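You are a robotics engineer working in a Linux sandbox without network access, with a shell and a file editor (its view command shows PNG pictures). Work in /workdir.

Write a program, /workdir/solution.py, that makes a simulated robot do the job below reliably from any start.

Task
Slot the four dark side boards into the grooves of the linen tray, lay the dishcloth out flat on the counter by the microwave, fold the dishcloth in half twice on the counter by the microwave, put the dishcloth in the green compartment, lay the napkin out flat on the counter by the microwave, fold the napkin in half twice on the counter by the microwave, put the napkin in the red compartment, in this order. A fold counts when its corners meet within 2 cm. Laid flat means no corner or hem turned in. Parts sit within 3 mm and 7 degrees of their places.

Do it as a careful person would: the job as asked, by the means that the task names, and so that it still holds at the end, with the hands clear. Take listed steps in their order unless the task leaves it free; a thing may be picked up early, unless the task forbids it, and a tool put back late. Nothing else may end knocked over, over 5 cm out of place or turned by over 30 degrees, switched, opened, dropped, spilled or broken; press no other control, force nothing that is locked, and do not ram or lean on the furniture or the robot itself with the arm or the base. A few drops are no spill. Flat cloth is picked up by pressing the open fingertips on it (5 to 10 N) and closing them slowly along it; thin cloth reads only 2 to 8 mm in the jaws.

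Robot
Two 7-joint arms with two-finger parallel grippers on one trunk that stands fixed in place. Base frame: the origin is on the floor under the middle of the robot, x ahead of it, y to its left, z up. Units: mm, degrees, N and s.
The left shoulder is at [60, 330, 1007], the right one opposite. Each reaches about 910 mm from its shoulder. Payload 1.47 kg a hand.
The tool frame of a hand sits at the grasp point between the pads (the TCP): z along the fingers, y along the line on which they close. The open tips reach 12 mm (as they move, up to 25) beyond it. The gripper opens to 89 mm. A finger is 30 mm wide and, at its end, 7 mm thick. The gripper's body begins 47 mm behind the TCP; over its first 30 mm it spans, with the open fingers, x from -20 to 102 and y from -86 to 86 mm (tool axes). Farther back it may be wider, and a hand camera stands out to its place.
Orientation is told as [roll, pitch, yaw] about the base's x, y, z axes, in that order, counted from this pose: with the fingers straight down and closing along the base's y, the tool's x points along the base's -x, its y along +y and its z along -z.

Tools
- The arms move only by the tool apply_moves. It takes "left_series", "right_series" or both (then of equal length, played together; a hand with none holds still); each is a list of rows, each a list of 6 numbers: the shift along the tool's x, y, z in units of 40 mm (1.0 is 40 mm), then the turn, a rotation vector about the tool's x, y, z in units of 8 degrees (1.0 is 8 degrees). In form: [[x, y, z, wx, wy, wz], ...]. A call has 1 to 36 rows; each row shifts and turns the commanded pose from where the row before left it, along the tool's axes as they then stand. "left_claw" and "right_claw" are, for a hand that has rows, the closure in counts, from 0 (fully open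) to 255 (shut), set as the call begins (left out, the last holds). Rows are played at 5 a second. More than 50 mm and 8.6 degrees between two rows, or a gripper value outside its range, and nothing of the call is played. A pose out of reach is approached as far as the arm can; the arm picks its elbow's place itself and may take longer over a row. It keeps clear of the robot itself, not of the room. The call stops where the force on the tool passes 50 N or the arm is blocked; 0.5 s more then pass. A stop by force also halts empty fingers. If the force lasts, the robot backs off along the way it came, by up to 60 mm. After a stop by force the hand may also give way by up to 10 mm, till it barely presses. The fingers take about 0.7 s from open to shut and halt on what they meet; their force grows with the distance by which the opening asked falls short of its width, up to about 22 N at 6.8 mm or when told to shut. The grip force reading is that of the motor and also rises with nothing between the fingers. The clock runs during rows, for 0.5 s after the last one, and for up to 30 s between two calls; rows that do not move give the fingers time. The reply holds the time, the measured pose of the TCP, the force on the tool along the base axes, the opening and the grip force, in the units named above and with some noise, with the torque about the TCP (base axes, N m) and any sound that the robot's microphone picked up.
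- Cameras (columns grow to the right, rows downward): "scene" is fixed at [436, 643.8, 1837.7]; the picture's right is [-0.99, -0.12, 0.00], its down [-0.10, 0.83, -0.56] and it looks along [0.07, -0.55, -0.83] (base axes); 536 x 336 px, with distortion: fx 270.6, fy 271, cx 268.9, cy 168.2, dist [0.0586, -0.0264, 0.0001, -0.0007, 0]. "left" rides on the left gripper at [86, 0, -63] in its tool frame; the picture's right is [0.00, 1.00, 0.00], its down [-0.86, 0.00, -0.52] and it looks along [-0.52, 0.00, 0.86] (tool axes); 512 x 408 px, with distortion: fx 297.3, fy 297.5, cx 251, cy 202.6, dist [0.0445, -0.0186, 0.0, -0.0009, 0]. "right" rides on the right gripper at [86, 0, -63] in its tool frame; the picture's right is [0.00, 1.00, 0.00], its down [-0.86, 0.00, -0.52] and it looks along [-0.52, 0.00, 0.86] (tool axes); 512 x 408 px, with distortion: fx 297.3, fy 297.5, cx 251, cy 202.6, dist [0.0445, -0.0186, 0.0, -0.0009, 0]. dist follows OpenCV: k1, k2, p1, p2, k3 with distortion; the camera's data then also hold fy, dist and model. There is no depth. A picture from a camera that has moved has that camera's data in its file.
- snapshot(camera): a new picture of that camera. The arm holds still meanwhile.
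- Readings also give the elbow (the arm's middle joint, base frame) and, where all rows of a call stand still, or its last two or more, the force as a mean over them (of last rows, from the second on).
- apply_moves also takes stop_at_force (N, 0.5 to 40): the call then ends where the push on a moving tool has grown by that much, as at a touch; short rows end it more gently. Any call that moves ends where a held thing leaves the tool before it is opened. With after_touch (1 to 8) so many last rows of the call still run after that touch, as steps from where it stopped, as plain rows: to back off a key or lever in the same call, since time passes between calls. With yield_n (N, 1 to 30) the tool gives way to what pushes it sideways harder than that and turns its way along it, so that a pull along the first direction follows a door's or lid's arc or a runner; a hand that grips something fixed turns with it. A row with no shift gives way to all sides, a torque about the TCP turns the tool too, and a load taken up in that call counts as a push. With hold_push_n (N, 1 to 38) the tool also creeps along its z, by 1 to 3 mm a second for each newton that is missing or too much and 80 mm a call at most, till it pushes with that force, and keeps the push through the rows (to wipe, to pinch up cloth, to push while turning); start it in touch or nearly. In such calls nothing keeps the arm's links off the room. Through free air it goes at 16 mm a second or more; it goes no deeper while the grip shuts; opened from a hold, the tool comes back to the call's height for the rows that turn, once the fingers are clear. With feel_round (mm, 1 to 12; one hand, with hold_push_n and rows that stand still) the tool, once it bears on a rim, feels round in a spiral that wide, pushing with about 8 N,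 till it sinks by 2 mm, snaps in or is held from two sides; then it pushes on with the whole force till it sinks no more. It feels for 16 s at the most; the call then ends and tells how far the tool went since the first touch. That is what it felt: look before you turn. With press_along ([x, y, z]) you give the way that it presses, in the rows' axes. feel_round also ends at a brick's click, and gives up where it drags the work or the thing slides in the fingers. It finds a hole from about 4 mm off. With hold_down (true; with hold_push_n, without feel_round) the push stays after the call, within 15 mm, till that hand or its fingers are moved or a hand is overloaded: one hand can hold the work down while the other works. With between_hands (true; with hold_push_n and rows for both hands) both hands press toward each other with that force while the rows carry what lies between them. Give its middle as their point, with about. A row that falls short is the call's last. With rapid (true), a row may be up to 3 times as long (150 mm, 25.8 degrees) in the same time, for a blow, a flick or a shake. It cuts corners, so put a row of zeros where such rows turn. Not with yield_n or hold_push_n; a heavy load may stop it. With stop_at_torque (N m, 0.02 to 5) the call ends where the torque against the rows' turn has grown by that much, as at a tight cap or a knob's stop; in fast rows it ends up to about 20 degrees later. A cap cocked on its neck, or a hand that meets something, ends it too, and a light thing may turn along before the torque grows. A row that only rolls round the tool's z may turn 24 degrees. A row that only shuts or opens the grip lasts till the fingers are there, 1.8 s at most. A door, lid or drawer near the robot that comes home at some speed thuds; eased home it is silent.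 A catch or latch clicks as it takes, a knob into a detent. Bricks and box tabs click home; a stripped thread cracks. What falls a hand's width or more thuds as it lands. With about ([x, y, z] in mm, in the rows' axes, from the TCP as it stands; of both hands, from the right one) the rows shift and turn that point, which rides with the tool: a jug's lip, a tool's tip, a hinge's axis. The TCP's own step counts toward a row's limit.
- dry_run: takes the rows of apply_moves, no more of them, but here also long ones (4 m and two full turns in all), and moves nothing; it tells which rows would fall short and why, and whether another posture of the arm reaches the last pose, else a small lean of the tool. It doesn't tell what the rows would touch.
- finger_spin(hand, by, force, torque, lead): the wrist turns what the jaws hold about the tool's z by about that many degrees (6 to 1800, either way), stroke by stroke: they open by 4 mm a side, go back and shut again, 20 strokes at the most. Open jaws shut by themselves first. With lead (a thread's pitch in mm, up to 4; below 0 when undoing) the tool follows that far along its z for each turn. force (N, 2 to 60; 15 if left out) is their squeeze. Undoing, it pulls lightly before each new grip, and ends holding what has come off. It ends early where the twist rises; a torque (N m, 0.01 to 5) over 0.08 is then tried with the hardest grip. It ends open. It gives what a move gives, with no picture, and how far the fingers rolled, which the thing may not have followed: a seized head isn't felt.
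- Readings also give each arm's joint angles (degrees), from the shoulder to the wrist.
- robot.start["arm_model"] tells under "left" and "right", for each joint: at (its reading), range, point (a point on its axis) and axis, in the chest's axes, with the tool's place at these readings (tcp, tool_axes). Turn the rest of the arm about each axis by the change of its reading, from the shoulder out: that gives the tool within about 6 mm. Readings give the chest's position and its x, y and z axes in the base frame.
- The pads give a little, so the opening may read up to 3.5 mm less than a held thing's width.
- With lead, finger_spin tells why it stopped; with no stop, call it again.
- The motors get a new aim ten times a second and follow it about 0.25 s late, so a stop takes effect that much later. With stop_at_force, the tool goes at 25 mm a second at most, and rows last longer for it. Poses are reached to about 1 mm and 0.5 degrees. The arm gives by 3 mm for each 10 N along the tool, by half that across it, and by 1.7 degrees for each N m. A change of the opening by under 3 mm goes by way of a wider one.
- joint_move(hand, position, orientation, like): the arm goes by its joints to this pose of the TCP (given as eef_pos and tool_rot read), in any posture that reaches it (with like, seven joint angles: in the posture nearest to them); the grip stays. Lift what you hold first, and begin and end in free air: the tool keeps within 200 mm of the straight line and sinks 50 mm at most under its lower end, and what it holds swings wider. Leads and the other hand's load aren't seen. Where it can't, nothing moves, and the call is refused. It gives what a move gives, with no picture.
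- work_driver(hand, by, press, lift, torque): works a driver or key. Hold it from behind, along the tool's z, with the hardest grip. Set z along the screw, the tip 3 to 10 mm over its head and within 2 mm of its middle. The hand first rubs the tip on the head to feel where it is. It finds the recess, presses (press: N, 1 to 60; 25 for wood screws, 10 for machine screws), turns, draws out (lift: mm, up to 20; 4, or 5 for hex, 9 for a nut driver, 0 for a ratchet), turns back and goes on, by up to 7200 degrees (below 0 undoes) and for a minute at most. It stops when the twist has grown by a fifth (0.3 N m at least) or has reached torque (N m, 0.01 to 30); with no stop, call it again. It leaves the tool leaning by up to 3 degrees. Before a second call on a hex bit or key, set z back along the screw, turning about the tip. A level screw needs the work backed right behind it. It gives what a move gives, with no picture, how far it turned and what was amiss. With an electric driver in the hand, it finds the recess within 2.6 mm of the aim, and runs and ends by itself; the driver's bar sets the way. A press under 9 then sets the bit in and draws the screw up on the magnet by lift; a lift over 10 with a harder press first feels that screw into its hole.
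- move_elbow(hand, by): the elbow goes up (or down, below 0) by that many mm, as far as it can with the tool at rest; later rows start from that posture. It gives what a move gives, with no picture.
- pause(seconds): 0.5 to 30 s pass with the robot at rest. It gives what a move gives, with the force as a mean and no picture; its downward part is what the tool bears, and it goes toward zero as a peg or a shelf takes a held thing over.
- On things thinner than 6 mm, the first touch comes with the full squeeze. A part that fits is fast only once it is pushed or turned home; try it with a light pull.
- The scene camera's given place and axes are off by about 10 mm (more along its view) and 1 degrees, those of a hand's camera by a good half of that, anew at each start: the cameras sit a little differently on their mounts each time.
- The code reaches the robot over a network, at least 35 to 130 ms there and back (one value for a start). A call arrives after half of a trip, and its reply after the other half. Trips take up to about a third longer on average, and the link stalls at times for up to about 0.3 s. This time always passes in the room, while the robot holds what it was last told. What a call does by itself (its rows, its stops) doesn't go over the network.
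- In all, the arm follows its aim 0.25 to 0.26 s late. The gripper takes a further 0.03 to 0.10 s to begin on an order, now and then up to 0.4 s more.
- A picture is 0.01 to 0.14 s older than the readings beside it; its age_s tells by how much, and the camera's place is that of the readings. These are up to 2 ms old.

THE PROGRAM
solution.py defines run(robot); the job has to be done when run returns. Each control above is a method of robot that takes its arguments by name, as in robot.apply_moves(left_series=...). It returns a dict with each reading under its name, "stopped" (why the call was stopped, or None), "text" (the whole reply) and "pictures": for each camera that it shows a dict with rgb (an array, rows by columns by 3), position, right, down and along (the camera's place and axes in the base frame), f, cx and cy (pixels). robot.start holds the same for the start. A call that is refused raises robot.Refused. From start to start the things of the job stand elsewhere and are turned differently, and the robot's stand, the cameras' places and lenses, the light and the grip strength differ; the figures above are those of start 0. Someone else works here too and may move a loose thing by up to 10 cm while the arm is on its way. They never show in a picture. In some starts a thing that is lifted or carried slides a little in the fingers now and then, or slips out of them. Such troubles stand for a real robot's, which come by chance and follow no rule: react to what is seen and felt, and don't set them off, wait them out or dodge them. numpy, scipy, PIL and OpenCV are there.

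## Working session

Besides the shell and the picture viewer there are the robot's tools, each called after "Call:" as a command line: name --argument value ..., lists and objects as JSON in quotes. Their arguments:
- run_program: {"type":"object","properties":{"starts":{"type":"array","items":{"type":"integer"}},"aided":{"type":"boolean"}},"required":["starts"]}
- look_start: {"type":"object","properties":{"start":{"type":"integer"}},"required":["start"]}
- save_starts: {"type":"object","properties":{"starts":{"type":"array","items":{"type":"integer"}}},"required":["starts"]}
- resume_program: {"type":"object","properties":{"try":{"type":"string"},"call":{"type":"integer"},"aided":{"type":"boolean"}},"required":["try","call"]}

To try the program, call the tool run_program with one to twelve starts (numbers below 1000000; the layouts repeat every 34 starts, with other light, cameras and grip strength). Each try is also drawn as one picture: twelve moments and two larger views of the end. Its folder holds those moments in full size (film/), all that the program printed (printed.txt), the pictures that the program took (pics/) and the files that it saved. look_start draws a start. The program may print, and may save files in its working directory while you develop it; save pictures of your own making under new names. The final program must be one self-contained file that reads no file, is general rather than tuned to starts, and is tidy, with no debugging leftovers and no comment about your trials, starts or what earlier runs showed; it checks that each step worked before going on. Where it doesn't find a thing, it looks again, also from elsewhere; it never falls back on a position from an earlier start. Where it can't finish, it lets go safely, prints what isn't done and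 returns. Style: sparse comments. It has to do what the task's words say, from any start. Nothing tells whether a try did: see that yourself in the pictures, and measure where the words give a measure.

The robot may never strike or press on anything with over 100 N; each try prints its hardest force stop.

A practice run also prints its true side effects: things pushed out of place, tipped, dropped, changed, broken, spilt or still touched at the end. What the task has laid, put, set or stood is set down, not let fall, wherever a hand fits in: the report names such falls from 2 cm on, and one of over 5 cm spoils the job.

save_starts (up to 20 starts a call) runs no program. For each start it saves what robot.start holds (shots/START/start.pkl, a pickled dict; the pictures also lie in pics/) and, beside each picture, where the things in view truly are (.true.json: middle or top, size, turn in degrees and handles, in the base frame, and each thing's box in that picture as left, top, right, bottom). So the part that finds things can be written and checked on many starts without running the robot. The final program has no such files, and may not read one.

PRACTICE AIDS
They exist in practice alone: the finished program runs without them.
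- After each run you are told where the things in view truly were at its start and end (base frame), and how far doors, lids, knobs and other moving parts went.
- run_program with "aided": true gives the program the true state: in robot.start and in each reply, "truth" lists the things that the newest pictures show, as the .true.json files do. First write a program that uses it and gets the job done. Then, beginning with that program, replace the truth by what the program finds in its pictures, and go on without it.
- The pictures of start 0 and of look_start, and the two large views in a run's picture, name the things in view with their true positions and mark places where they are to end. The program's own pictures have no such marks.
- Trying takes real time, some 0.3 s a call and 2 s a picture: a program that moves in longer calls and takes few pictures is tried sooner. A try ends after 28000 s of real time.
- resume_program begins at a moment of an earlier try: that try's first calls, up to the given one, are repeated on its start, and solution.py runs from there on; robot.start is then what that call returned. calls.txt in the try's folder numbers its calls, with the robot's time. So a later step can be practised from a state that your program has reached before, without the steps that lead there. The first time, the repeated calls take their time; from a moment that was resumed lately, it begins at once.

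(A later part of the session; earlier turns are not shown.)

```bash
cd /workdir && cat parts/d_clothsee.py parts/e_counter.py parts/f_survey.py
```

```text
def disc(radius):
    return cv2.getStructuringElement(cv2.MORPH_ELLIPSE, (2 * radius + 1, 2 * radius + 1))


def cross(a, b):
    return a[..., 0] * b[..., 1] - a[..., 1] * b[..., 0]


def bounding_corner(points, out, aside):
    """Where the outermost hems meet at the corner that lies toward out and aside."""
    near = points[np.linalg.norm(points - points[np.argmax(points @ (out + aside / 2))], axis=1) < 22]
    return (near @ out).max() * out + (near @ aside).max() * aside


class Corner:
    """A point of a cloth's outline, with the hems that leave it and how much it looks like a true corner."""

    def __init__(self, outline, index, whiteness):
        self.index = index
        lines, self.runs = [], []
        for way in (1, -1):
            hem = outline[(index + way * np.arange(5, 400)) % len(outline)]
            middle = hem[:22].mean(0)
            along = np.linalg.svd(hem[:22] - middle)[2][0]
            along *= np.sign(along @ (middle - outline[index]))
            stray = np.abs(cross(along, hem - middle)) - 0.1 * np.arange(len(hem))
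            lines.append((middle, along))
            self.runs.append(5 + np.argmax(stray > 1.5))
        (a, self.ahead), (b, self.behind) = lines
        self.angle = (bearing(self.behind) - bearing(self.ahead)) % 360
        self.inward = heading(bearing(self.ahead) + self.angle / 2)
        slant = cross(self.ahead, self.behind)
        self.xy = a + self.ahead * cross(b - a, self.behind) / slant if slant > 0.5 else outline[index]
        self.score = self.likeness(outline, whiteness(self.xy))

    def likeness(self, outline, whiteness):
        """The odds that it is one of the cloth's own corners: square, sharp, far out, and with little of the stripes."""
        x, y = np.mgrid[-24:51, -24:51]
        local = Frame(*self.xy, 0, bearing(self.inward) - 45).local(outline)
        inside = cv2.fillPoly(np.zeros(x.shape, np.uint8), [np.rint(local + 24).astype(np.int32)], 1)
        misfit = (inside != (np.minimum(x, y) >= 0))[np.hypot(x, y) < 50].mean()
        blunt = min(np.linalg.norm(local, axis=1).min(), 8)
        return expit(2.8 - 0.7 * np.log(misfit + 0.01) - self.angle / 26 - 0.42 * blunt
                     + np.linalg.norm(local.mean(0)) / 68 - 2 * np.sqrt(whiteness))

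    def hems(self, sense):
        """The way of its hem that runs counter-clockwise (sense 1) or clockwise, and the way from that hem inward."""
        along = bearing(self.inward) - sense * np.clip(self.angle / 2, 25, 45)
        return heading(along), heading(along + 90 * sense)


class Outline:
    """A cloth's silhouette on the counter, counter-clockwise in steps of about a millimetre."""

    def __init__(self, points, whole, stripes):
        self.points, self.whole, self.stripes = points, whole, stripes
        self.polygon = points.astype(np.float32)
        moments = cv2.moments(self.polygon)
        self.area = moments["m00"]
        self.centre = np.array([moments["m10"], moments["m01"]]) / self.area
        ahead, behind = np.roll(points, -16, 0) - points, np.roll(points, 16, 0) - points
        angle = (bearing(behind.T) - bearing(ahead.T)) % 360
        tips = np.flatnonzero((angle < 150) & (angle == ndimage.minimum_filter1d(angle, 25, mode="wrap")))
        self.corners = sorted((Corner(points, i, self.whiteness) for i in tips), key=lambda corner: -corner.score)

    def whiteness(self, xy):
        """The stripes' share in a corner at xy, compared with their share in the whole."""
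        return (np.linalg.norm(self.stripes - xy, axis=1) < 45).sum() / 1400 / (len(self.stripes) / self.area + 0.01)

    def hem(self, first, second):
        """How much the outline from one corner to the next looks like one whole side of the cloth."""
        count = (second.index - first.index) % len(self.points)
        steps = np.diff(np.roll(self.points, -first.index, 0)[5:max(count - 5, 40):12], axis=0)
        kink = np.abs(nearest(np.diff(bearing(steps.T)), 0)).max()
        return np.exp(-((count - CLOTH_SIDE + 14) / 30) ** 2 - (kink / 60) ** 4)

    def adjacent(self, first, second):
        """How likely two corners are to share a side: the circle on a diagonal would hold the whole cloth."""
        squares = sum(((self.points - corner.xy) ** 2).sum(1) for corner in (first, second))
        if squares.max() > 2 * CLOTH_SIDE ** 2:
            return 1.0
        spans = [np.linalg.norm(third.xy - corner.xy) for corner in (first, second)
                 for third in self.corners if third.score > 0.3 and third not in (first, second)]
        return np.interp(max(spans) / np.linalg.norm(first.xy - second.xy), (0.9, 1.1), (0.12, 0.8)) if spans else 0.45

    def corner_at(self, xy, out, aside):
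        """The corner that was laid at xy with its hems square to out and aside; None if it doesn't show."""
        corner = min(self.corners, key=lambda corner: np.linalg.norm(self.points[corner.index] - xy))
        near = self.points[np.linalg.norm(self.points - self.points[corner.index], axis=1) < 22]
        if np.linalg.norm(self.points[corner.index] - xy) > 35:
            return None
        corner.xy, corner.inward, corner.angle = bounding_corner(near, out, aside), -unit(out + aside), 90
        return corner

    def frame(self):
        """The corners of the smallest rectangle around it, counter-clockwise."""
        box = cv2.boxPoints(cv2.minAreaRect(self.polygon)).astype(float)
        return box[np.argsort(bearing((box - self.centre).T))]

    def tips(self, body=(1, 0)):
        """The outermost point toward each corner of its frame, beginning with the side opposite body."""
        box = self.frame()
        box = np.roll(box, -np.argmin((box + np.roll(box, -1, 0)) @ body), 0)
        ways = [unit(box[i] - box[i - 1]) + unit(box[i] - box[i - 3]) for i in range(4)]
        return np.array([self.points[np.argmax(self.points @ way)] for way in ways])

    def end(self, body):
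        """The left and the right corner of the side opposite body."""
        tips = self.tips(body)
        way = unit(tips[2] + tips[3] - tips[0] - tips[1])
        return [bounding_corner(self.points, -way, heading(bearing(way) + turn)) for turn in (90, -90)]

    def full_corners(self):
        """Where the corners would be if each side ran on as straight as its middle."""
        tips, lines = self.tips(), []
        for a, b in zip(np.roll(tips, 1, 0), tips):
            middle = self.points[np.linalg.norm(self.points - self.nearest((a + b) / 2), axis=1) < 75]
            lines.append((middle.mean(0), np.linalg.svd(middle - middle.mean(0), full_matrices=False)[2][0]))
        return [a + u * cross(b - a, v) / cross(u, v) for (a, u), (b, v) in zip(lines, lines[1:] + lines[:1])]

    def square(self, side, slack):
        """Whether it is the open cloth, with no corner or hem drawn in by more than slack."""
        tips = self.tips()
        diagonals = np.linalg.norm(tips[:2] - tips[2:], axis=1) / np.sqrt(2)
        if min(np.sqrt(self.area), *diagonals + 8) < side - 8 - slack:
            return False
        dent = max(cv2.pointPolygonTest(tips.astype(np.float32), tuple(point), True) for point in self.points)
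        if slack > 20: log("  flat?", round(np.sqrt(self.area)), diagonals.round(), "dent", round(dent), [round(-self.depth(c)) for c in self.full_corners()])  #D
        return dent < 8 + slack and min(map(self.depth, self.full_corners())) > -slack

    def oblong(self, width, length):
        """Whether it is about that rectangle, of whose length some may hang out of sight."""
        sides = np.sort(cv2.minAreaRect(self.polygon)[1])
        if self.area > 0.8 * sides.prod(): log("  folded?", sides.round(), self.area / sides.prod())  #D
        return self.area > 0.85 * sides.prod() and any(
            abs(a - width) < 25 and -50 < b - length < 25 for a, b in (sides, sides[::-1]))

    def nearest(self, xy):
        return self.points[np.argmin(np.linalg.norm(self.points - xy, axis=1))]

    def depth(self, xy):
        return cv2.pointPolygonTest(self.polygon, (float(xy[0]), float(xy[1])), True)


def cloth_dye(view, colour):
    """Positive where the picture has the cloth's colour."""
    red, blue = view.tints()
    dye = np.minimum(-0.2 - red, -0.08 - blue) if colour == "green" else np.minimum(red - 0.5, blue + 0.25)
    dye[view.rgb.max(2) < 30] = -1
    return dye


def cloth_outlines(view, colour, grid, z):
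    """Patches of the cloth's colour with its white stripes filled in, the largest first."""
    dyed = (view.sample(cloth_dye(view, colour), grid, z, -1) > 0).astype(np.uint8)
    mask = cv2.morphologyEx(cv2.morphologyEx(dyed, cv2.MORPH_OPEN, disc(1)), cv2.MORPH_CLOSE, disc(9))
    stripes = grid[cv2.erode(mask, disc(3)) > dyed]
    outlines = []
    for contour in cv2.findContours(mask, cv2.RETR_EXTERNAL, cv2.CHAIN_APPROX_NONE)[0]:
        if cv2.contourArea(contour) < 2000:
            continue
        points = ndimage.gaussian_filter1d(grid[contour[:, 0, 1], contour[:, 0, 0]], 1, axis=0, mode="wrap")
        if cross(points, np.roll(points, -1, 0)).sum() < 0:
            points = points[::-1]
        walked = np.r_[0, np.cumsum(np.linalg.norm(np.diff(points, axis=0), axis=1))]
        points = np.array([np.interp(np.arange(walked[-1]), walked, axis) for axis in points.T]).T
        pixels = view.project(np.c_[points, np.full(len(points), z)])
        whole = (pixels > 3).all() and (pixels < np.array(view.rgb.shape[1::-1]) - 4).all()
        outlines.append(Outline(points, whole, stripes))
    return sorted(outlines, key=lambda outline: -outline.area)


def counter_edge(view, z, origin, yaw, depths, stations):
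    """A point and the inward bearing of the straight edge where the light counter begins, going toward yaw."""
    light = np.log(view.rgb.astype(np.float32).mean(2) + 10)
    cloth = np.maximum(cloth_dye(view, "green"), cloth_dye(view, "red")) > 0
    light[cv2.dilate(cv2.erode(cloth.astype(np.uint8), disc(1)), disc(6)) > 0] = np.nan
    edges = []
    for turn in yaw + np.arange(-15.0, 15.1):
        strip = view.sample(light, level_grid(origin, turn, depths, stations), z, np.nan)
        step = np.nan_to_num(np.tanh(2 * (strip[4:] - strip[:-4]))).mean(1)
        edges.append((step.max(), origin + depths[step.argmax() + 2] * heading(turn), turn))
    strength, point, turn = max(edges, key=lambda edge: edge[0])
    log("  edge", float(strength), point, turn)  #D
    return (point, turn) if strength > 0.2 else None


class Workplace:
    """The arms, and what has been measured of the tray and the counter."""

    def __init__(self, robot):
        self.arms = Arms(robot)
        self.tray = None
        self.counter = None
        self.table = None
        self.left_edge = None

    def rest_pose(self, hand):
        shoulder = self.arms.shoulder[hand]
        return pose(shoulder[:2] + [400, 60 * SIDE[hand]], shoulder[2] + 170, 180 * SIDE[hand])

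    def survey(self):
        """Find the tray, and calibrate each hand's camera on its marks."""
        arms = self.arms
        for camera in ("scene", "left", "right"):
            marks = locate_marks(View(arms.robot.start["pictures"][camera]))
            if marks is not None:
                self.tray = Tray.from_marks(marks)
        arms.move({hand: self.rest_pose(hand) for hand in HANDS})
        if self.tray is None:
            self.tray = Tray.from_marks(self.search_tray("right"))
        self.calibrate("left")
        floor = self.tray.z
        arms.move({"left": self.rest_pose("left")})
        self.calibrate("right")
        self.counter = (floor + self.tray.z) / 2 - TRAY_FLOOR

    def search_tray(self, hand):
        arms = self.arms
        for x, y in itertools.product((450, 520), (180, 300, 60)):
            place = arms.shoulder[hand] + [x, -y * SIDE[hand], 260]
            arms.move({hand: arms.reaching(hand, pose(place, place[2], 180 * SIDE[hand], (20, 0)))})
            marks = locate_marks(arms.look(hand))
            if marks is not None:
                return marks
        raise Failure("the linen tray was not found")

    def calibrate(self, hand):
        arms = self.arms
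        stations = [(400, 180, 30, 0.0, -0.2), (330, 100, 15, 0.0, 0.05), (330, 150, 10, 0.3, -0.2),
                    (200, 180, 25, 0.0, -0.05), (320, 200, 0, -0.3, -0.25), (330, 255, 15, 0.0, 0.05)]
        for _ in range(3):
            sightings = []
            for distance, yaw, lean, right, down in stations:
                middle = np.r_[self.tray.xy, self.tray.z]
                lean = lean * arms.outward(hand, middle)
                arms.move({hand: arms.viewpoint(hand, middle, distance, yaw * SIDE[hand], lean, right, down)}, rest=1)
                sightings += self.tray.sightings(arms.look(hand))
            if len(sightings) >= 8:
                tray, mount, misfit = fit_tray(sightings, self.tray, np.zeros(6), True)
                log("calib", hand, len(sightings), tray.xy, tray.z, tray.yaw, mount, misfit)  #D
                if misfit < 0.5:
                    self.tray, arms.mount[hand] = tray, mount
                    return
            self.tray = Tray.from_marks(self.search_tray(hand))
        raise Failure("the %s camera could not be calibrated" % hand)

    def relocate_tray(self, hand, bare_marks=2):
        arms, tray = self.arms, self.tray
        for shift in (0, 0, 40, -40):
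            target = np.r_[tray.place(0, shift), tray.z]
            above = arms.viewpoint(hand, target, 260, 180 * SIDE[hand] + tray.yaw, 20 * heading(tray.yaw))
            arms.move({hand: above}, step=45, turn=14, rest=1)
            sightings = tray.sightings(arms.look(hand))
            if len(sightings) >= bare_marks:
                self.tray = fit_tray(sightings, tray, arms.mount[hand], False)[0]
                log("tray", self.tray.xy, self.tray.yaw)  #D
                return
            tray = Tray.from_marks(self.search_tray(hand))
            tray.z = self.tray.z
        raise Failure("the linen tray was lost")

    def overlook(self, xy):
        """A picture of the counter around xy, with the right hand out of the way."""
        above = self.arms.viewpoint("left", np.r_[xy, self.counter], 470, 180, (22, 0))
        self.arms.move({"left": above, "right": self.rest_pose("right")}, grip=OPEN, rest=1)
        for hand in HANDS:
            self.arms.untwist(hand)
        return self.arms.look("left")

    def find_table(self):
        """The frame of the free counter: on its front edge, midway between the tray and its left edge."""
        tray = self.tray
        for x, y in ((80, 420), (0, 500), (-40, 350)):
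            view = self.overlook(tray.place(x, y))
            front = counter_edge(view, self.counter, tray.place(0, y), tray.yaw,
                                 np.arange(-300.0, -20), np.arange(-150.0, 150, 2))
            side = front and counter_edge(view, self.counter, front[0], front[1] - 90,
                                          np.arange(y - 800.0, y - 500), np.arange(60.0, 260, 2))
            if side:
                left = heading(front[1] + 90)
                self.left_edge = ((side[0] - tray.xy) @ left - TRAY_HALF[1]) / 2 + 9
                self.table = Frame(*(side[0] - self.left_edge * left), self.counter, front[1])
                return
        raise Failure("the counter's edges were not found")

    def inland(self, xy):
        """How far a place is from the counter's nearest edge."""
        x, y = self.table.local(xy)
        return min(x, self.left_edge - y)

    def tray_offset(self, view):
        """How far the marks in this picture lie from where they are expected; None if unseen."""
        gaps = []
        for _, colour, outline in self.tray.sightings(view):
            rim = view.on_level(outline, self.tray.z) - self.tray.mark(colour)
            gaps.append(np.linalg.lstsq(np.c_[2 * rim, np.ones(len(rim))], (rim ** 2).sum(1), rcond=None)[0][:2])
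        return np.mean(gaps, axis=0) if gaps else None
```

```bash
cd /workdir && cat dev/dbg.py dev/t_b2.py dev/t_all.py dev/cal.sh dev/mk.sh dev/res.sh dev/ed.py; cat dev/story.py dev/fs.py dev/curl.py; ls dev; ls
```

```text
import time as _time, pickle as _pickle
_T0=_time.time(); _S={'tiles':[],'calls':0}
def log(*a):
    with open('log.txt','a') as f: f.write(' '.join(str(np.round(x,1).tolist()) if isinstance(x,np.ndarray) else (f'{x:.2f}' if isinstance(x,float) else str(x)) for x in a)+'\n')
def say(a,h,tag=''):
    l=a.reading
    log(tag,h[0],'t',l['clock'],'rt',round(_time.time()-_T0),a.measured(h),'F',l[h+'_force'],'w',l[h+'_grip_width'],l[h+'_gripper_force'],'q',[round(x) for x in l[h+'_joint angles']])
def which(robot):
    p=robot.start['pictures']['scene']['position'][0]
    T={0:436,1:427.6,2:1085.6,4:776.3,6:1123.1,9:685.9,16:1131.3,21:944.0,24:1114.7,26:1128.9,27:476.8,31:317.7}
    return min(T,key=lambda k:abs(T[k]-p))
def run(robot):
    import traceback
    try: trial(robot)
    except Exception: log(traceback.format_exc()[-600:])
def dbg_look(a,cam):
    r=a.robot.snapshot(camera=cam); v=View(r['pictures'][cam],a.mount[cam]); _S['view']=v; _S['truth']=r.get('truth',[]); _S['t']=r.get('clock',a.reading['clock'])
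    return v
def true_cloth(colour):
    for t in _S['truth']:
        if t['name']==('dishcloth' if colour=='green' else 'napkin'): return t
def gaps(t):
    c=np.array(t['own_corners']); d=np.linalg.norm(c[:,None]-c,axis=2)
    if d.max()<90: return 'GAP4 %d'%d.max()
    s=np.sort(d[np.triu_indices(4,1)])
    return 'GAP2 %d %d'%(s[0],s[1]) if s[1]<70 and s[2]>200 else ''
def tile(c,outs,marks=(),grid=None,z=2):
    g=(c.grid if grid is None else grid)[::-1,::-1]; v=_S['view']; im=v.sample(v.rgb,g,c.place.counter+z).copy()
    e0=g[1,0]-g[0,0]; e1=g[0,1]-g[0,0]
    px=lambda p:(int(round((p[:2]-g[0,0])@e1/(e1@e1))),int(round((p[:2]-g[0,0])@e0/(e0@e0))))
    for q in outs:
        for k in q.corners[:5]:
            if k.score>0.03: cv2.line(im,px(k.xy),px(k.xy+20*k.inward),(0,255,255),2); cv2.putText(im,'%d'%(100*k.score),px(k.xy-14*k.inward),0,0.6,(0,0,255),2)
    t=true_cloth(c.colour)
    for k in (t['own_corners'] if t else []): cv2.circle(im,px(np.array(k)),4,(255,255,0),-1)
    for m in marks: cv2.drawMarker(im,px(np.array(m)),(255,0,255),0,14,2)
    _S['tiles'].append(im); _S['px']=px; flush()
def flush(): cv2.imwrite('tile%02d.jpg'%len(_S['tiles']),_S['tiles'][-1][...,::-1])
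def note(c,o):
    _S['colour']=c.colour; _S['c']=c
    t=true_cloth(c.colour); tile(c,[o]); keep(c,'see',o.points)
    log('see#%d'%len(_S['tiles']),'t',_S['t'],round(o.area),*((np.array(t['own_corners']).astype(int).tolist(),t['lies_open'],int(t['top_z']),gaps(t)) if t else ()))
def did(name,worth,details):
    log('  do',name,float(worth),[getattr(d,'xy',np.array(d)).round().tolist() for d in details])
    im=_S['tiles'][-1]
    cv2.putText(im,name+' '+' '.join(str(int(d)) for d in details if np.isscalar(d)),(5,25),0,0.9,(255,0,255),2)
    for d in details:
        if hasattr(d,'xy'): cv2.circle(im,_S['px'](d.xy),14,(255,0,255),2)
    flush()
def mid(c,h,p,gap):
    t=true_cloth(c.colour)
    log('  mid',h[0],p.round(),np.round(gap),[[int(x) for x in k] for k in t['own_corners'] if np.linalg.norm(k[:2]-p)<60] if t else '')
def final(c):
    w=c.place; a=w.arms; T=w.tray
    a.move({'left':a.viewpoint('left',np.r_[T.mark(c.colour),T.z],300,130,(20,-25))},rest=1); a.look('left')
    tile(c,[],grid=level_grid(T.mark(c.colour),T.yaw,np.arange(-150,150,.5),np.arange(-125,125,.5)),z=20); t=true_cloth(c.colour); keep(c,'final')
    if t: log('final#%d'%len(_S['tiles']),'t',_S['t'],(np.array(t['centre'][:2])-T.mark(c.colour)).round(),np.array(t['own_corners']).astype(int).tolist(),t['lies_open'],int(t['top_z']),gaps(t))
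def peek(c,tag):
    if not _S.get('peek'): return
    c.arms.look('left'); t=true_cloth(c.colour); log(' ',tag,t and np.array(t['own_corners']).astype(int).tolist(),[(c.arms.width(h),c.arms.force(h).round().tolist()) for h in HANDS])
def keep(c,kind,extra=None):
    v=_S['view']; _S['kept']=_S.get('kept',0)+1
    _pickle.dump(dict(kind=kind,tile=len(_S['tiles']),colour=c.colour,folds=c.folds,picture=v.picture,mount=c.arms.mount['left'],tray=vars(c.table),truth=true_cloth(c.colour),extra=extra,aim=c.arms.aim),open('k%03d.pkl'%_S['kept'],'wb'))
def judge(c,o):
    t=true_cloth(c.colour); k=np.array(t['own_corners']); d=np.linalg.norm(k[:,None]-k,axis=2); s=np.sort(d[np.triu_indices(4,1)])
    if c.folds or len(c.areas)>=_S.get('most',8): return True
    return t['lies_open']>=0.95 and s[0]>268 and max(o.depth(p) for p in k)<5 and k[:,2].max()<925
def lifted(c,behind):
    t=true_cloth(c.colour); keep(c,'lift',behind); log('  lifted',behind,t and np.array(t['own_corners']).astype(int).tolist(),[c.arms.width(h) for h in HANDS])
def watch(f,tag):
    a=f.arms
    if tag not in('shut','laid') and not _S.get('watch'): return
    v=a.look('left'); _S['w']=_S.get('w',0)+1; im=v.rgb[...,::-1].copy(); cv2.putText(im,tag,(5,45),0,0.8,(255,0,255),2); cv2.imwrite('w%02d.jpg'%_S['w'],im)
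    t=true_cloth(_S['colour']); log('  w',tag,t and np.array(t['own_corners']).astype(int).tolist(),[a.width(h) for h in HANDS],[a.force(h).round().astype(int).tolist() for h in HANDS],[round(float(np.linalg.norm(a.measured(h)-a.aim[h]))) for h in HANDS]); keep(_S['c'],tag)
def trial(robot):
    w,s=quick(robot); w.find_table()
    if s in (35,48,67): return limited(Linen(w,'green'),230,110)
    dump(Linen(w,'green')); limited(Linen(w,'red'),230,110)
def trial(robot):
    w=Workplace(robot); a=w.arms; w.survey()
    _pickle.dump((a.mount,vars(w.tray)),open('cal.pkl','wb'))
    try: Joiner(w).build()
    except Failure as f: log('FAIL boards',f); a.grip(['right'],30); a.move({'right':shifted(a.aim['right'],z=80)})
    say(a,'right','BOARDS'); w.find_table()
    for colour in ('green','red'):
        c=Linen(w,colour); c.put_away(); final(c)
#!/bin/bash
# cal.sh tail : build with all known calibrations inlined
cd /workdir; python3 - > /tmp/cal.py <<'Q'
import pickle
F={2:338.2,7:302.4,15:425.0,22:319.2,26:355.4,34:358.6,35:316.3,37:331.3,39:352.8,48:319.9,56:320.1,67:327.8}; D={}
for s,f in F.items():
    m,T=pickle.load(open('runs/049_start%d/cal.pkl'%s,'rb')); D[f]=(s,{h:v.round(3).tolist() for h,v in m.items()},[float(x) for x in (*T['xy'],T['z'],T['yaw'])])
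print('_CAL=%r'%D)
print('''def quick(robot):
    w=Workplace(robot); s,m,T=_CAL[round(robot.start['pictures']['scene']['f'],1)]
    w.arms.mount={h:np.array(v) for h,v in m.items()}; w.tray=Tray(*T); w.counter=w.tray.z-16
    w.arms.move({h:w.rest_pose(h) for h in HANDS}); _pickle.dump((w.arms.mount,vars(w.tray)),open('cal.pkl','wb'))
    return w,s
class Enough(Exception): pass
def dump(c):
    o=c.see(); p=c.fingers.easiest([Pinch('left',o.centre,heading(a),60) for a in (0,90)],c.place.tray.mark(c.colour),0)
    try:
        c.fingers.pinch([p],9); m=c.place.tray.mark(c.colour)
        c.fingers.carry({'left':[p.raised(300),pose(m,300,p.yaw),pose(m,70,p.yaw)]},60)
    except Mishap: pass
    c.fingers.let_go(['left'],50)
def limited(c,limit,slack=75):
    a=c.arms; n=[0]; oo=c.open_out; see=c.see
    def open_out(o):
        if n[0] or a.reading['clock']>limit: raise Enough
        oo(o)
    def see2():
        n[0]=max(n[0],c.folds)
        if a.reading['clock']>limit+slack: raise Failure('time')
        return see()
    c.open_out=open_out; c.see=see2
    try: c.put_away(); final(c)
    except Enough: log('NOTE enough')
''')
Q
cat /tmp/cal.py "$1" > /tmp/tail.py; dev/mk.sh /tmp/tail.py
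#!/bin/bash
# mk.sh tailfile
cd /workdir; cat parts/[a-y]_*.py dev/dbg.py > dev/sol.py; cat dev/sol.py "$1" > solution.py; python3 -m py_compile solution.py
#!/bin/bash
# res.sh tail rundir : build with the calibration of that run inlined
cd /workdir; python3 - "$2" > /tmp/cal.py <<'P'
import pickle,sys
m,T=pickle.load(open('runs/'+sys.argv[1]+'/cal.pkl','rb'))
print('''def resumed(robot):
    w=Workplace(robot); w.arms.mount={h:np.array(v) for h,v in %r.items()}; w.tray=Tray(%f,%f,%f,%f); w.counter=w.tray.z-16
    _pickle.dump((w.arms.mount,vars(w.tray)),open('cal.pkl','wb'))
    w.table=Frame(*w.tray.place(-145,415),w.counter,w.tray.yaw); w.left_edge=230
    return w
_Arms=Arms
class Arms(_Arms):
    def __init__(s,robot):
        robot.start.setdefault('pictures',{})
        for h in HANDS: robot.start['pictures'][h]=robot.snapshot(camera=h)['pictures'][h]
        robot.start.setdefault('arm_model',{h:{'point':[[60,330*SIDE[h],0]]} for h in HANDS})
        _Arms.__init__(s,robot)
'''%({h:v.tolist() for h,v in m.items()},*T['xy'],T['z'],T['yaw']))
P
cat /tmp/cal.py "$1" > /tmp/tail.py; dev/mk.sh /tmp/tail.py
def sub(f,a,b):
    f='/workdir/'+f; s=open(f).read(); assert a in s,(f,a); open(f,'w').write(s.replace(a,b,1))
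def between(f,a,b,new):
    f='/workdir/'+f; s=open(f).read(); i=s.index(a); j=s.index(b,i+1) if b else len(s); open(f,'w').write(s[:i]+new+s[j:])
import sys,glob,re
# story.py run [starts]
for d in sorted(glob.glob(f'/workdir/runs/{sys.argv[1]}_start*'),key=lambda d:int(d.split('start')[-1])):
    s=d.split('start')[-1]
    if len(sys.argv)>2 and s not in sys.argv[2].split(','): continue
    o=[]
    for l in open(d+'/log.txt'):
        w=l.split()
        if not w: continue
        if l.startswith(('see#','final#')):
            m=re.search(r'\]\] ([0-9.]+) \d+ ?(GAP.*)?',l); o.append(('#' if l[0]=='s' else 'FINAL#')+w[0].split('#')[1]+':'+((m.group(2) or m.group(1)[2:]).replace('GAP','G').replace(' ','/') if m else ''))
        elif w[0]=='do': o.append(w[1][0].upper()+('' if w[1]!='spread' else '+' if not l.strip().endswith(('-1.0]','-1]')) else '-'))
        elif w[0] in('MISHAP','FAIL','NOTE'): o.append('['+l.strip()[len(w[0])+1:][:46]+']')
        elif w[0]=='STOP': o.append('[STOP]')
        elif w[0]=='SHORT': o.append('[short '+l.split('] ')[1][0]+']')
        elif w[0]=='close': o.append('c'+w[1])
        elif 'Failure:' in l or 'Error' in l or 'Refused' in l: o.append('['+l.strip().split('Failure: ')[-1][:70]+']')
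    print(s+':',' '.join(o))
import sys,glob,re,ast,numpy as np
# fs.py runs : fold statistics in table coordinates
OFF={**{k:(50,50) for k in (3,7,8,12,20,23,25)},**{k:(-50,50) for k in (5,15,30)},14:(-50,-50),33:(0,100)}
out=[]; f=lambda v:','.join('%d'%x for x in v)
for r in sys.argv[1].split(','):
  for d in sorted(glob.glob(f'/workdir/runs/{r}_start*')):
    s=int(d.split('start')[-1]); o=np.array([*OFF.get(s%34,(0,0)),0])+[360,270,910]; rec=None; st=0
    for l in open(d+'/log.txt'):
        m=re.match(r'(see|final)#(\d+) .*?(\[\[.*\]\]) ([0-9.]+) \d+ ?(.*)',l)
        if m:
            C=np.array(ast.literal_eval(m.group(3)))-o; n=m.group(2); g=m.group(5).replace('GAP','G').replace(' ','/')
            if st==3: rec.append('|| '+g+' '+' '.join(f(C[i]-C[FL]) for i in (NL,NR,FR))); st=4
            if m.group(1)=='final' and st>=4: rec.append('F '+g); st=0
        elif l.startswith('  ends'):
            e=np.array(ast.literal_eval(l[7:])); NL,NR,FL,FR=[np.argmax(C[:,:2]@w) for w in((-1,1),(-1,-1),(1,1),(1,-1))]
            rec=['N' if np.linalg.norm(C[NL]-C[NR])>290 else 'D',r[1:]+'/%d#%s'%(s,n),'L%d'%np.linalg.norm(e[0]-e[1])]; out.append(rec); st=1
        elif l.startswith('  hem'):
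            w=[float(x) for x in l.split()[2:]]
            if 'left' in l: hl=w
            else: hr=w
        elif l.startswith('  w shut'):
            w=re.search(r'\]\] (\[.*?\])|None (\[.*?\])',l); w=(w.group(1) or w.group(2)).replace(' ','')
            if st==1: rec.append('far %s %s near %s %s h%s/%s w%s'%(f(C[FL][:2]),f(C[NL]-C[FL]),f(C[FR]),f(C[NR]-C[FR]),f(hl[2:3]),f(hr[2:3]),w)); st=2
            elif st==4: rec.append('h%s/%s w%s'%(f(hl[2:3]),f(hr[2:3]),w)); st=5
        elif l.startswith('  w laid') and st==2: st=3
for r in sorted(out): print(*r)
import sys,glob,re,ast,numpy as np
# curl.py runs : corner heights in the last flat state, with each corner's pinch history
for r in sys.argv[1].split(','):
  for d in sorted(glob.glob(f'/workdir/runs/{r}_start*')):
    H=['']*4; who={}
    for l in open(d+'/log.txt'):
        m=re.match(r'(see|final)#(\d+) .*?(\[\[.*\]\]) ([0-9.]+)',l)
        if m:
            C=np.array(ast.literal_eval(m.group(3))); n=m.group(2); who={}
            if m.group(1)=='final' or m.group(4)=='0.2': H=['']*4
        elif l.startswith(('  do drag','  do spread')):
            a=ast.literal_eval(l[l.index('['):]); k='D' if 'drag' in l else 'S'; who={}
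            for h,p in zip('lr',a):
                if isinstance(p,list):
                    e=np.linalg.norm(C[:,:2]-p,axis=1)
                    if e.min()<25: who[h]=(e.argmin(),k+h+'(z%d)'%(C[e.argmin(),2]-910))
        elif l.startswith('shut') and l[5] in who:
            i,k=who[l[5]]; H[i]+=k+'%.1f'%float(re.search(r' w (\S+)',l).group(1))+' '
        elif l.startswith('  ends'):
            who={}; I=[np.argmax(C[:,:2]@w) for w in((1,1),(1,-1),(-1,1),(-1,-1))]
            print(r[1:]+'/'+d.split('start')[-1]+'#'+n,' | '.join('%s %d %s'%(t,C[i,2]-910,H[i]) for t,i in zip(('FL','FR','NL','NR'),I) if H[i] or C[i,2]>912))
base0.py
base1.py
cal.sh
crop.py
curl.py
cz.py
dbg.py
droop.py
ed.py
f1.py
fk.py
fl.py
flatstat.py
fs.py
h_linen_old.py
i_linen_037.py
i_linen_mid.py
irons.py
keep043
keep045
keep049
lg.sh
lib.py
mk.sh
mkset.py
mock.py
mont.py
pairs.py
pin.py
pk.py
pol.py
raw.py
res.sh
scenes0.png
scenes1.png
scenes2.png
seq.py
show.sh
sol.py
sp.py
st.py
story.py
sum.sh
summ.py
t_all.py
t_b1.py
t_b2.py
t_boards.py
t_cloth.py
t_e1.py
t_e10.py
t_e11.py
t_e12.py
t_e13.py
t_e14.py
t_e15.py
t_e16.py
t_e17.py
t_e2.py
t_e3.py
t_e4.py
t_e5.py
t_e6.py
t_e7.py
t_e8.py
t_e9.py
t_k1.py
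tiles.py
v.png
var.sh
__pycache__
dev
parts
pics
runs
shots
solution.py
start0
```

```bash
cd /workdir && cat parts/g_boards.py; sed -n 1,45p parts/b_tray.py; cat dev/mock.py
```

```text
class Joiner:
    """Moves the side boards from the rack into the tray's grooves with the right hand."""

    HAND = "right"
    LEAN, DIP, CARRY, GAPE, TOUCH = 20.0, 2.5, 72.0, 26.0, 27.7
    GRASP = np.array([6.0, 4.0])

    def __init__(self, place):
        self.place, self.arms = place, place.arms
        self.top = place.counter + BOARD_TOP
        self.depth = TRAY_FLOOR + BOARD_HEIGHT - BOARD_TOP
        self.grasp = self.GRASP.copy()
        self.waiting, self.disturbed = [], False

    def holding(self, middle, yaw, rise=0.0, dip=0.0):
        """The hand's pose with the held board's top edge at middle, raised, and dipped at its near end."""
        ahead = self.grasp[0] - np.radians(dip) * (BOARD_HEIGHT + self.grasp[1])
        return pose(middle + ahead * heading(yaw), self.top + self.grasp[1] + rise, yaw - 180,
                    (self.LEAN + dip) * heading(yaw))

    def has_board(self):
        return 2 < self.arms.width(self.HAND) < 8

    def find_boards(self):
        arms, tray = self.arms, self.place.tray
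        for spot in ((0, -290), (90, -330), (0, -420), (140, -150)):
            centre, views = tray.place(*spot), []
            for lean in (-10, 10):
                above = arms.viewpoint(self.HAND, np.r_[centre, self.top], 310, -180, (25, lean))
                arms.move({self.HAND: above}, grip=OPEN, rest=1)
                views.append(arms.look(self.HAND))
            boards = [(middle, yaw) for middle, yaw in standing_boards(views, centre, self.top)
                      if (np.abs(tray.local(middle)) > TRAY_HALF + 20).any()]
            if boards:
                return sorted(boards, key=lambda board: np.linalg.norm(board[0] - tray.xy))
        raise Failure("no standing side board was found")

    def fetch(self):
        arms, hand = self.arms, self.HAND
        for attempt in range(8):
            self.grasp = self.GRASP.copy()
            self.waiting = self.waiting or self.find_boards()
            middle, yaw = self.waiting.pop(attempt // 2 % len(self.waiting))
            ahead = middle + 15 * heading(yaw)
            arms.move({hand: [self.holding(ahead, yaw, self.CARRY), self.holding(ahead, yaw, 36)]},
                      step=[80, 30], grip=self.GAPE, rest=1)
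            rough = middle  #D
            middle = board_close_up(arms.look(hand), middle, yaw, self.top)
            log("closeup", None if middle is None else middle - rough)  #D
            if middle is not None and self.pick(middle, yaw):
                return
            arms.move({hand: shifted(arms.aim[hand], z=60)}, step=30, grip=self.GAPE)
            self.waiting = []
        raise Failure("a side board could not be picked up")

    def pick(self, middle, yaw, rise=0.0):
        arms, hand = self.arms, self.HAND
        self.grasp = self.GRASP.copy()
        arms.move({hand: [self.holding(middle, yaw, rise + 29), self.holding(middle, yaw, rise)]}, step=5, stop_at_force=5)
        if arms.measured(hand)[2] < self.top + rise + 14:
            arms.grip([hand], 0)
            now = arms.measured(hand)
            self.grasp = np.array([(now[:2] - middle) @ heading(yaw), now[2] - self.top - rise])
            arms.move({hand: [shifted(arms.aim[hand], z=z) for z in (16, self.CARRY)]}, step=[6, 30])
        self.disturbed |= not self.has_board()
        return self.has_board()

    def line_up(self, groove):
        """Measure the groove and the held board in one picture, with the board's end clear of the tray."""
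        arms, hand = self.arms, self.HAND
        for _ in range(3):
            tray = self.place.tray
            middle, yaw = tray.place(*groove[:2]), tray.yaw + groove[2]
            beyond = tray.place(groove[0] + 30, groove[1])
            arms.move({hand: self.holding(beyond, yaw, self.CARRY)}, step=45, turn=14, rest=1)
            if not self.has_board():
                raise Mishap("the board slipped out")
            view = arms.look(hand)
            offset = self.place.tray_offset(view)
            if offset is not None and np.linalg.norm(offset) < 2:
                now = arms.measured(hand)
                held = board_close_up(view, now[:2] - self.grasp[0] * heading(yaw), yaw, now[2] - self.grasp[1])
                log("offset", offset, "grasp", self.grasp, "inhand", None if held is None else np.array([heading(yaw), heading(yaw + 90)]) @ (now[:2] - held))  #D
                if held is not None:
                    self.grasp[0] = (now[:2] - held) @ heading(yaw)
                    offset += np.clip((now[:2] - held) @ heading(yaw + 90), -1, 1) * heading(yaw + 90)
                return middle + offset, yaw
            self.place.relocate_tray(hand)
        raise Failure("the linen tray keeps moving")

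    def regrip(self, groove):
        """Stand the board on the tray's floor, aslant over its groove, and take a fresh hold of it."""
        arms, hand = self.arms, self.HAND
        middle, yaw = self.line_up(groove)
        yaw += 2.5 * np.sign(groove[1])
        self.grasp[1] = self.GRASP[1]
        standing = self.holding(middle, yaw, self.depth)
        arms.move({hand: shifted(standing, z=55)})
        arms.move({hand: standing}, step=5, stop_at_force=3)
        arms.grip([hand], 10)
        arms.move({hand: standing}, step=3, stop_at_force=8)
        arms.grip([hand], 0)
        self.grasp[1] += arms.measured(hand)[2] - standing[2]
        say(arms, hand, "regripped")  #D
        arms.move({hand: shifted(standing, z=self.CARRY - self.depth)}, step=20)

    def slot(self, middle, yaw):
        """Dip the near corner into the groove, slide it to the groove's end, and lower the rest."""
        arms, hand = self.arms, self.HAND
        drop = np.radians(self.DIP) * (BOARD_LENGTH / 2 + self.grasp[0])

        def dipped(along, aside, corner_height):
            return self.holding(middle + along * heading(yaw) + aside * heading(yaw + 90), yaw,
                                self.depth + drop + corner_height, self.DIP)

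        arms.move({hand: dipped(3, 0, 22)}, step=25)
        for aside in (0, 0.8, -0.8, 1.6, -1.6):
            corner = middle + (3 - BOARD_LENGTH / 2) * heading(yaw) + aside * heading(yaw + 90)
            arms.aim[hand] = arms.measured(hand)
            if arms.move({hand: [dipped(3, aside, 6), dipped(3, aside, 2)]}, step=[5, 4], stop_at_force=3):
                raise Mishap("the board has slid in the fingers")
            arms.settle(hand, dipped(3, aside, 2), np.r_[corner, self.place.tray.z + 2], 0.45)
            arms.aim[hand] = dipped(3, aside, 2 + arms.measured(hand)[2] - dipped(3, aside, 2)[2])
            arms.move({hand: dipped(3, aside, -4.5)}, step=2, stop_at_force=2.5)
            say(arms, hand, "corner %s" % (arms.measured(hand) - dipped(3, 0, 0)).round(1))  #D
            if arms.measured(hand)[2] < dipped(3, aside, -1.4)[2]:
                break
        else:
            raise Mishap("the groove was not felt")
        for along in (-1.5, -3):
            arms.move({hand: dipped(along, aside, -4.5)}, step=2)
            say(arms, hand, "slid %s" % (arms.measured(hand) - dipped(0, 0, 0)).round(1))  #D
            level = self.holding(middle + (along + 1) * heading(yaw) + aside * heading(yaw + 90), yaw)
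            arms.move({hand: [dipped(along, aside, -9.3), shifted(level, z=1.5), shifted(level, z=-3)]},
                      step=2, turn=1, stop_at_force=6)
            say(arms, hand, "down %s" % (arms.measured(hand) - level).round(1))  #D
            if arms.measured(hand)[2] < level[2] + 4:
                break
        if not self.has_board():
            raise Mishap("the board slipped out")

    def press_home(self, middle, yaw):
        """Let go, and press on the top edge to feel that the board is home; else pick it up again."""
        arms, hand = self.arms, self.HAND
        arms.grip([hand], 18)
        home = pose(middle, self.top + self.TOUCH, yaw - 180, self.LEAN * heading(yaw))
        over = shifted(home, z=14)
        arms.move({hand: [shifted(arms.aim[hand], z=34), over]}, step=20)
        arms.move({hand: [over, over, shifted(home, z=-8)]}, step=3, grip=0, stop_at_force=4)
        proud = arms.measured(hand)[2] - home[2]
        say(arms, hand, "pressed %.1f" % proud)  #D
        arms.move({hand: shifted(over, z=14)})
        if proud > 2.2:
            arms.grip([hand], self.GAPE)
            self.pick(middle, yaw, proud)
        if not -3 < proud <= 2.2:
            raise Mishap("the board is not home")

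    def fit(self, groove):
        for attempt in range(6):
            try:
                if not self.has_board():
                    self.fetch()
                if attempt or self.disturbed:
                    self.regrip(groove)
                middle, yaw = self.line_up(groove)
                self.slot(middle, yaw)
                return self.press_home(middle, yaw)
            except Mishap as mishap:
                log("MISHAP", mishap)  #D
                self.disturbed |= not self.has_board()
                clear = self.arms.measured(self.HAND)
                clear[2] = self.top + self.CARRY + 10
                self.arms.move({self.HAND: clear}, step=20)
        raise Failure("a side board would not go into its groove")

    def build(self):
        for groove in GROOVES:
            self.fit(groove)
            self.place.relocate_tray(self.HAND)


def sharp_edge(view, points, normals, reach):
    """Slide pixels along their normals to where the colour is halfway between its two sides."""
    offsets = np.linspace(-reach, reach, 21)
    taps = (points[:, None] + offsets[:, None] * normals[:, None]).astype(np.float32)
    profile = cv2.remap(view.rgb.astype(np.float32), taps, None, cv2.INTER_LINEAR)
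    inner, outer = profile[:, :2].mean(1, keepdims=True), profile[:, -2:].mean(1, keepdims=True)
    share = ((profile - inner) * (outer - inner)).sum(2) / (((outer - inner) ** 2).sum(2) + 1e-6)
    beyond = np.clip(2 * share - 0.5, 0, 1).sum(1)
    return points + normals * ((len(offsets) / 2 - beyond) * (offsets[1] - offsets[0]))[:, None]


def disc_outlines(view):
    """Outlines of the round green and red marks that lie on light wood."""
    red, blue = view.tints()
    wood = (red > 0.05) & (red < 0.55) & (blue < -0.18)
    found = {"green": [], "red": []}
    for colour, level in (("green", -0.12 - red), ("red", red - 0.66), ("red", red - 0.42)):
        fine = cv2.resize(level, None, fx=3, fy=3, interpolation=cv2.INTER_LINEAR) > 0
        for contour in cv2.findContours(fine.astype(np.uint8), cv2.RETR_LIST, cv2.CHAIN_APPROX_NONE)[0]:
            if len(contour) < 40:
                continue
            outline = (contour[:, 0] - 1) / 3.0
            centre, size, angle = cv2.fitEllipse(outline.astype(np.float32))
            if not min(size) > max(3, 0.3 * max(size)):
                continue
            frame = np.array([heading(angle), heading(angle + 90)])
            roundness = np.abs(np.linalg.norm(2 * (outline - centre) @ frame.T / size, axis=1) - 1).max()
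            spokes = heading(np.arange(0, 360, 10)).T * size / 2 @ frame
            ring = np.rint(centre + spokes * (1.05 + 7 / min(size))).astype(int)
            inside = (ring >= 0).all() and (ring < red.shape[::-1]).all()
            if roundness < 0.02 + 3 / min(size) and inside and wood[ring[:, 1], ring[:, 0]].mean() > 0.7:
                normals = spokes / np.linalg.norm(spokes, axis=1, keepdims=True)
                found[colour].append(sharp_edge(view, centre + spokes, normals, min(4, min(size) / 3)))
    return found


def locate_marks(view):
    """Rough places of the two marks from one picture, by their known size and spacing."""
    found = disc_outlines(view)
    for outlines in itertools.product(found["green"], found["red"]):
        rims = [view.on_level(outline, view.origin[2] - 1) - view.origin[:2] for outline in outlines]
        circles = [cv2.minEnclosingCircle((1000 * rim).astype(np.float32)) for rim in rims]
        centres = np.array([centre for centre, _ in circles]) / 1000
import sys,os,pickle,glob; sys.path.insert(0,'/workdir/dev'); os.makedirs('/tmp/mock',exist_ok=True); os.chdir('/tmp/mock'); os.system('rm -f /tmp/mock/*')
import sol; from sol import *
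from lib import load
class Robot:
    class Refused(Exception): pass
    def __init__(s):
        s.start=pickle.load(open('/workdir/shots/3/start.pkl','rb')); s.r=dict(s.start); s.t=0; s.arms=None
        s.P={h:np.array(s.start[h+'_eef_pos']) for h in HANDS}; s.R={h:Rotation.from_euler('xyz',s.start[h+'_tool_rot'],degrees=True).as_matrix()@FINGERS_DOWN for h in HANDS}; s.yaw={}
    def apply_moves(s,**k):
        r=dict(s.r); a=s.arms
        for h in HANDS:
            s.yaw.setdefault(h,a.aim[h][3]); worst=0
            for row in k.get(h+'_series',[]):
                row=np.array(row); m=3 if k.get('rapid') else 1
                assert np.linalg.norm(row[:3])*40<=50*m+.01 and np.linalg.norm(row[3:])*8<=8.6*m+.01,row
                s.P[h]=s.P[h]+s.R[h]@row[:3]*40; s.R[h]=s.R[h]@Rotation.from_rotvec(row[3:]*8,degrees=True).as_matrix()
                p=pose_of(s.P[h],s.R[h],s.yaw[h]); s.yaw[h]=p[3]; w=SIDE[h]*(p[3]-bearing(a.outward(h,p)))
                if (a.span(h,p)>ARM_SPAN+8 or abs(w-180)>175) and not worst: print('  reach',h,p.round(),round(a.span(h,p)),round(w)); worst=1
                r[h+'_joint angles']=[0]*6+[w-180]
            if h+'_claw' in k: r[h+'_grip_width']=max(3,OPEN*(1-k[h+'_claw']/255))
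            r[h+'_eef_pos']=s.P[h].tolist(); r[h+'_tool_rot']=Rotation.from_matrix(s.R[h]@FINGERS_DOWN).as_euler('xyz',degrees=True).tolist()
            r[h+'_force']=[0,0,max(0,936-s.P[h][2])*1.3]
        s.t+=0.5+0.2*max(len(k.get(h+'_series',[])) for h in HANDS); r['clock']=s.t; r['stopped']=None; s.r=r; return r
    def joint_move(s,**k): return s.r
    def snapshot(s,camera): return dict(pictures={camera:s.pic},truth=[])
def setup(off=(50,50)):
    R=Robot(); w=Workplace(R); R.arms=w.arms; w.tray=Tray(505+off[0],-145+off[1],926,0); w.counter=910; w.table=Frame(*w.tray.place(-145,415),910,0); w.left_edge=230; w.arms.move({h:w.rest_pose(h) for h in HANDS}); return R,w
def rect(c,yaw,a,b):
    k=[c+x*a/2*heading(yaw)+y*b/2*heading(yaw+90) for x,y in((-1,-1),(1,-1),(1,1),(-1,1))]
    return Outline(np.concatenate([np.linspace(k[i-1],k[i],int(np.linalg.norm(k[i]-k[i-1])),endpoint=False) for i in range(4)]),True,np.zeros((0,2)))
if __name__=='__main__':
  for off in ((0,0),(50,50),(0,100),(-50,-50),(-50,50)):
    R,w=setup(off); c=Linen(w,'green'); T=w.tray; print(off)
    R.pic=load(sorted(glob.glob('/workdir/runs/033_start3/pics/*left.png'))[-1]); c.see()
    o=rect(c.middle,0,284,284)
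    for worth,act,det in c.options(o):
        if worth>0.3:
            ok=act(*det); print(' ',act.__name__,[(d.xy-T.xy).round().tolist() for d in det[:2]],det[2],ok,w.arms.aim['right'].round() if ok else ''); c.see()
    c.drag(o.corners[0],1,1)
    F=w.table; seq=iter([o,o,rect(F.place(128,-78),0,286,144),rect(F.place(128,-78),0,286,144),rect(F.place(112,-78),3,144,144),rect(F.place(47,-78),3,144,144),o])
    c.see=lambda: next(seq); c.outlines=lambda h,k:[]; w.relocate_tray=lambda *a:0; c.shake_out(o.corners[0]); sol.judge=lambda c,o:True; c.put_away(); c.recover()
  os.system('grep -E "MISHAP|SHORT" log.txt | cut -c1-100 | head')
```

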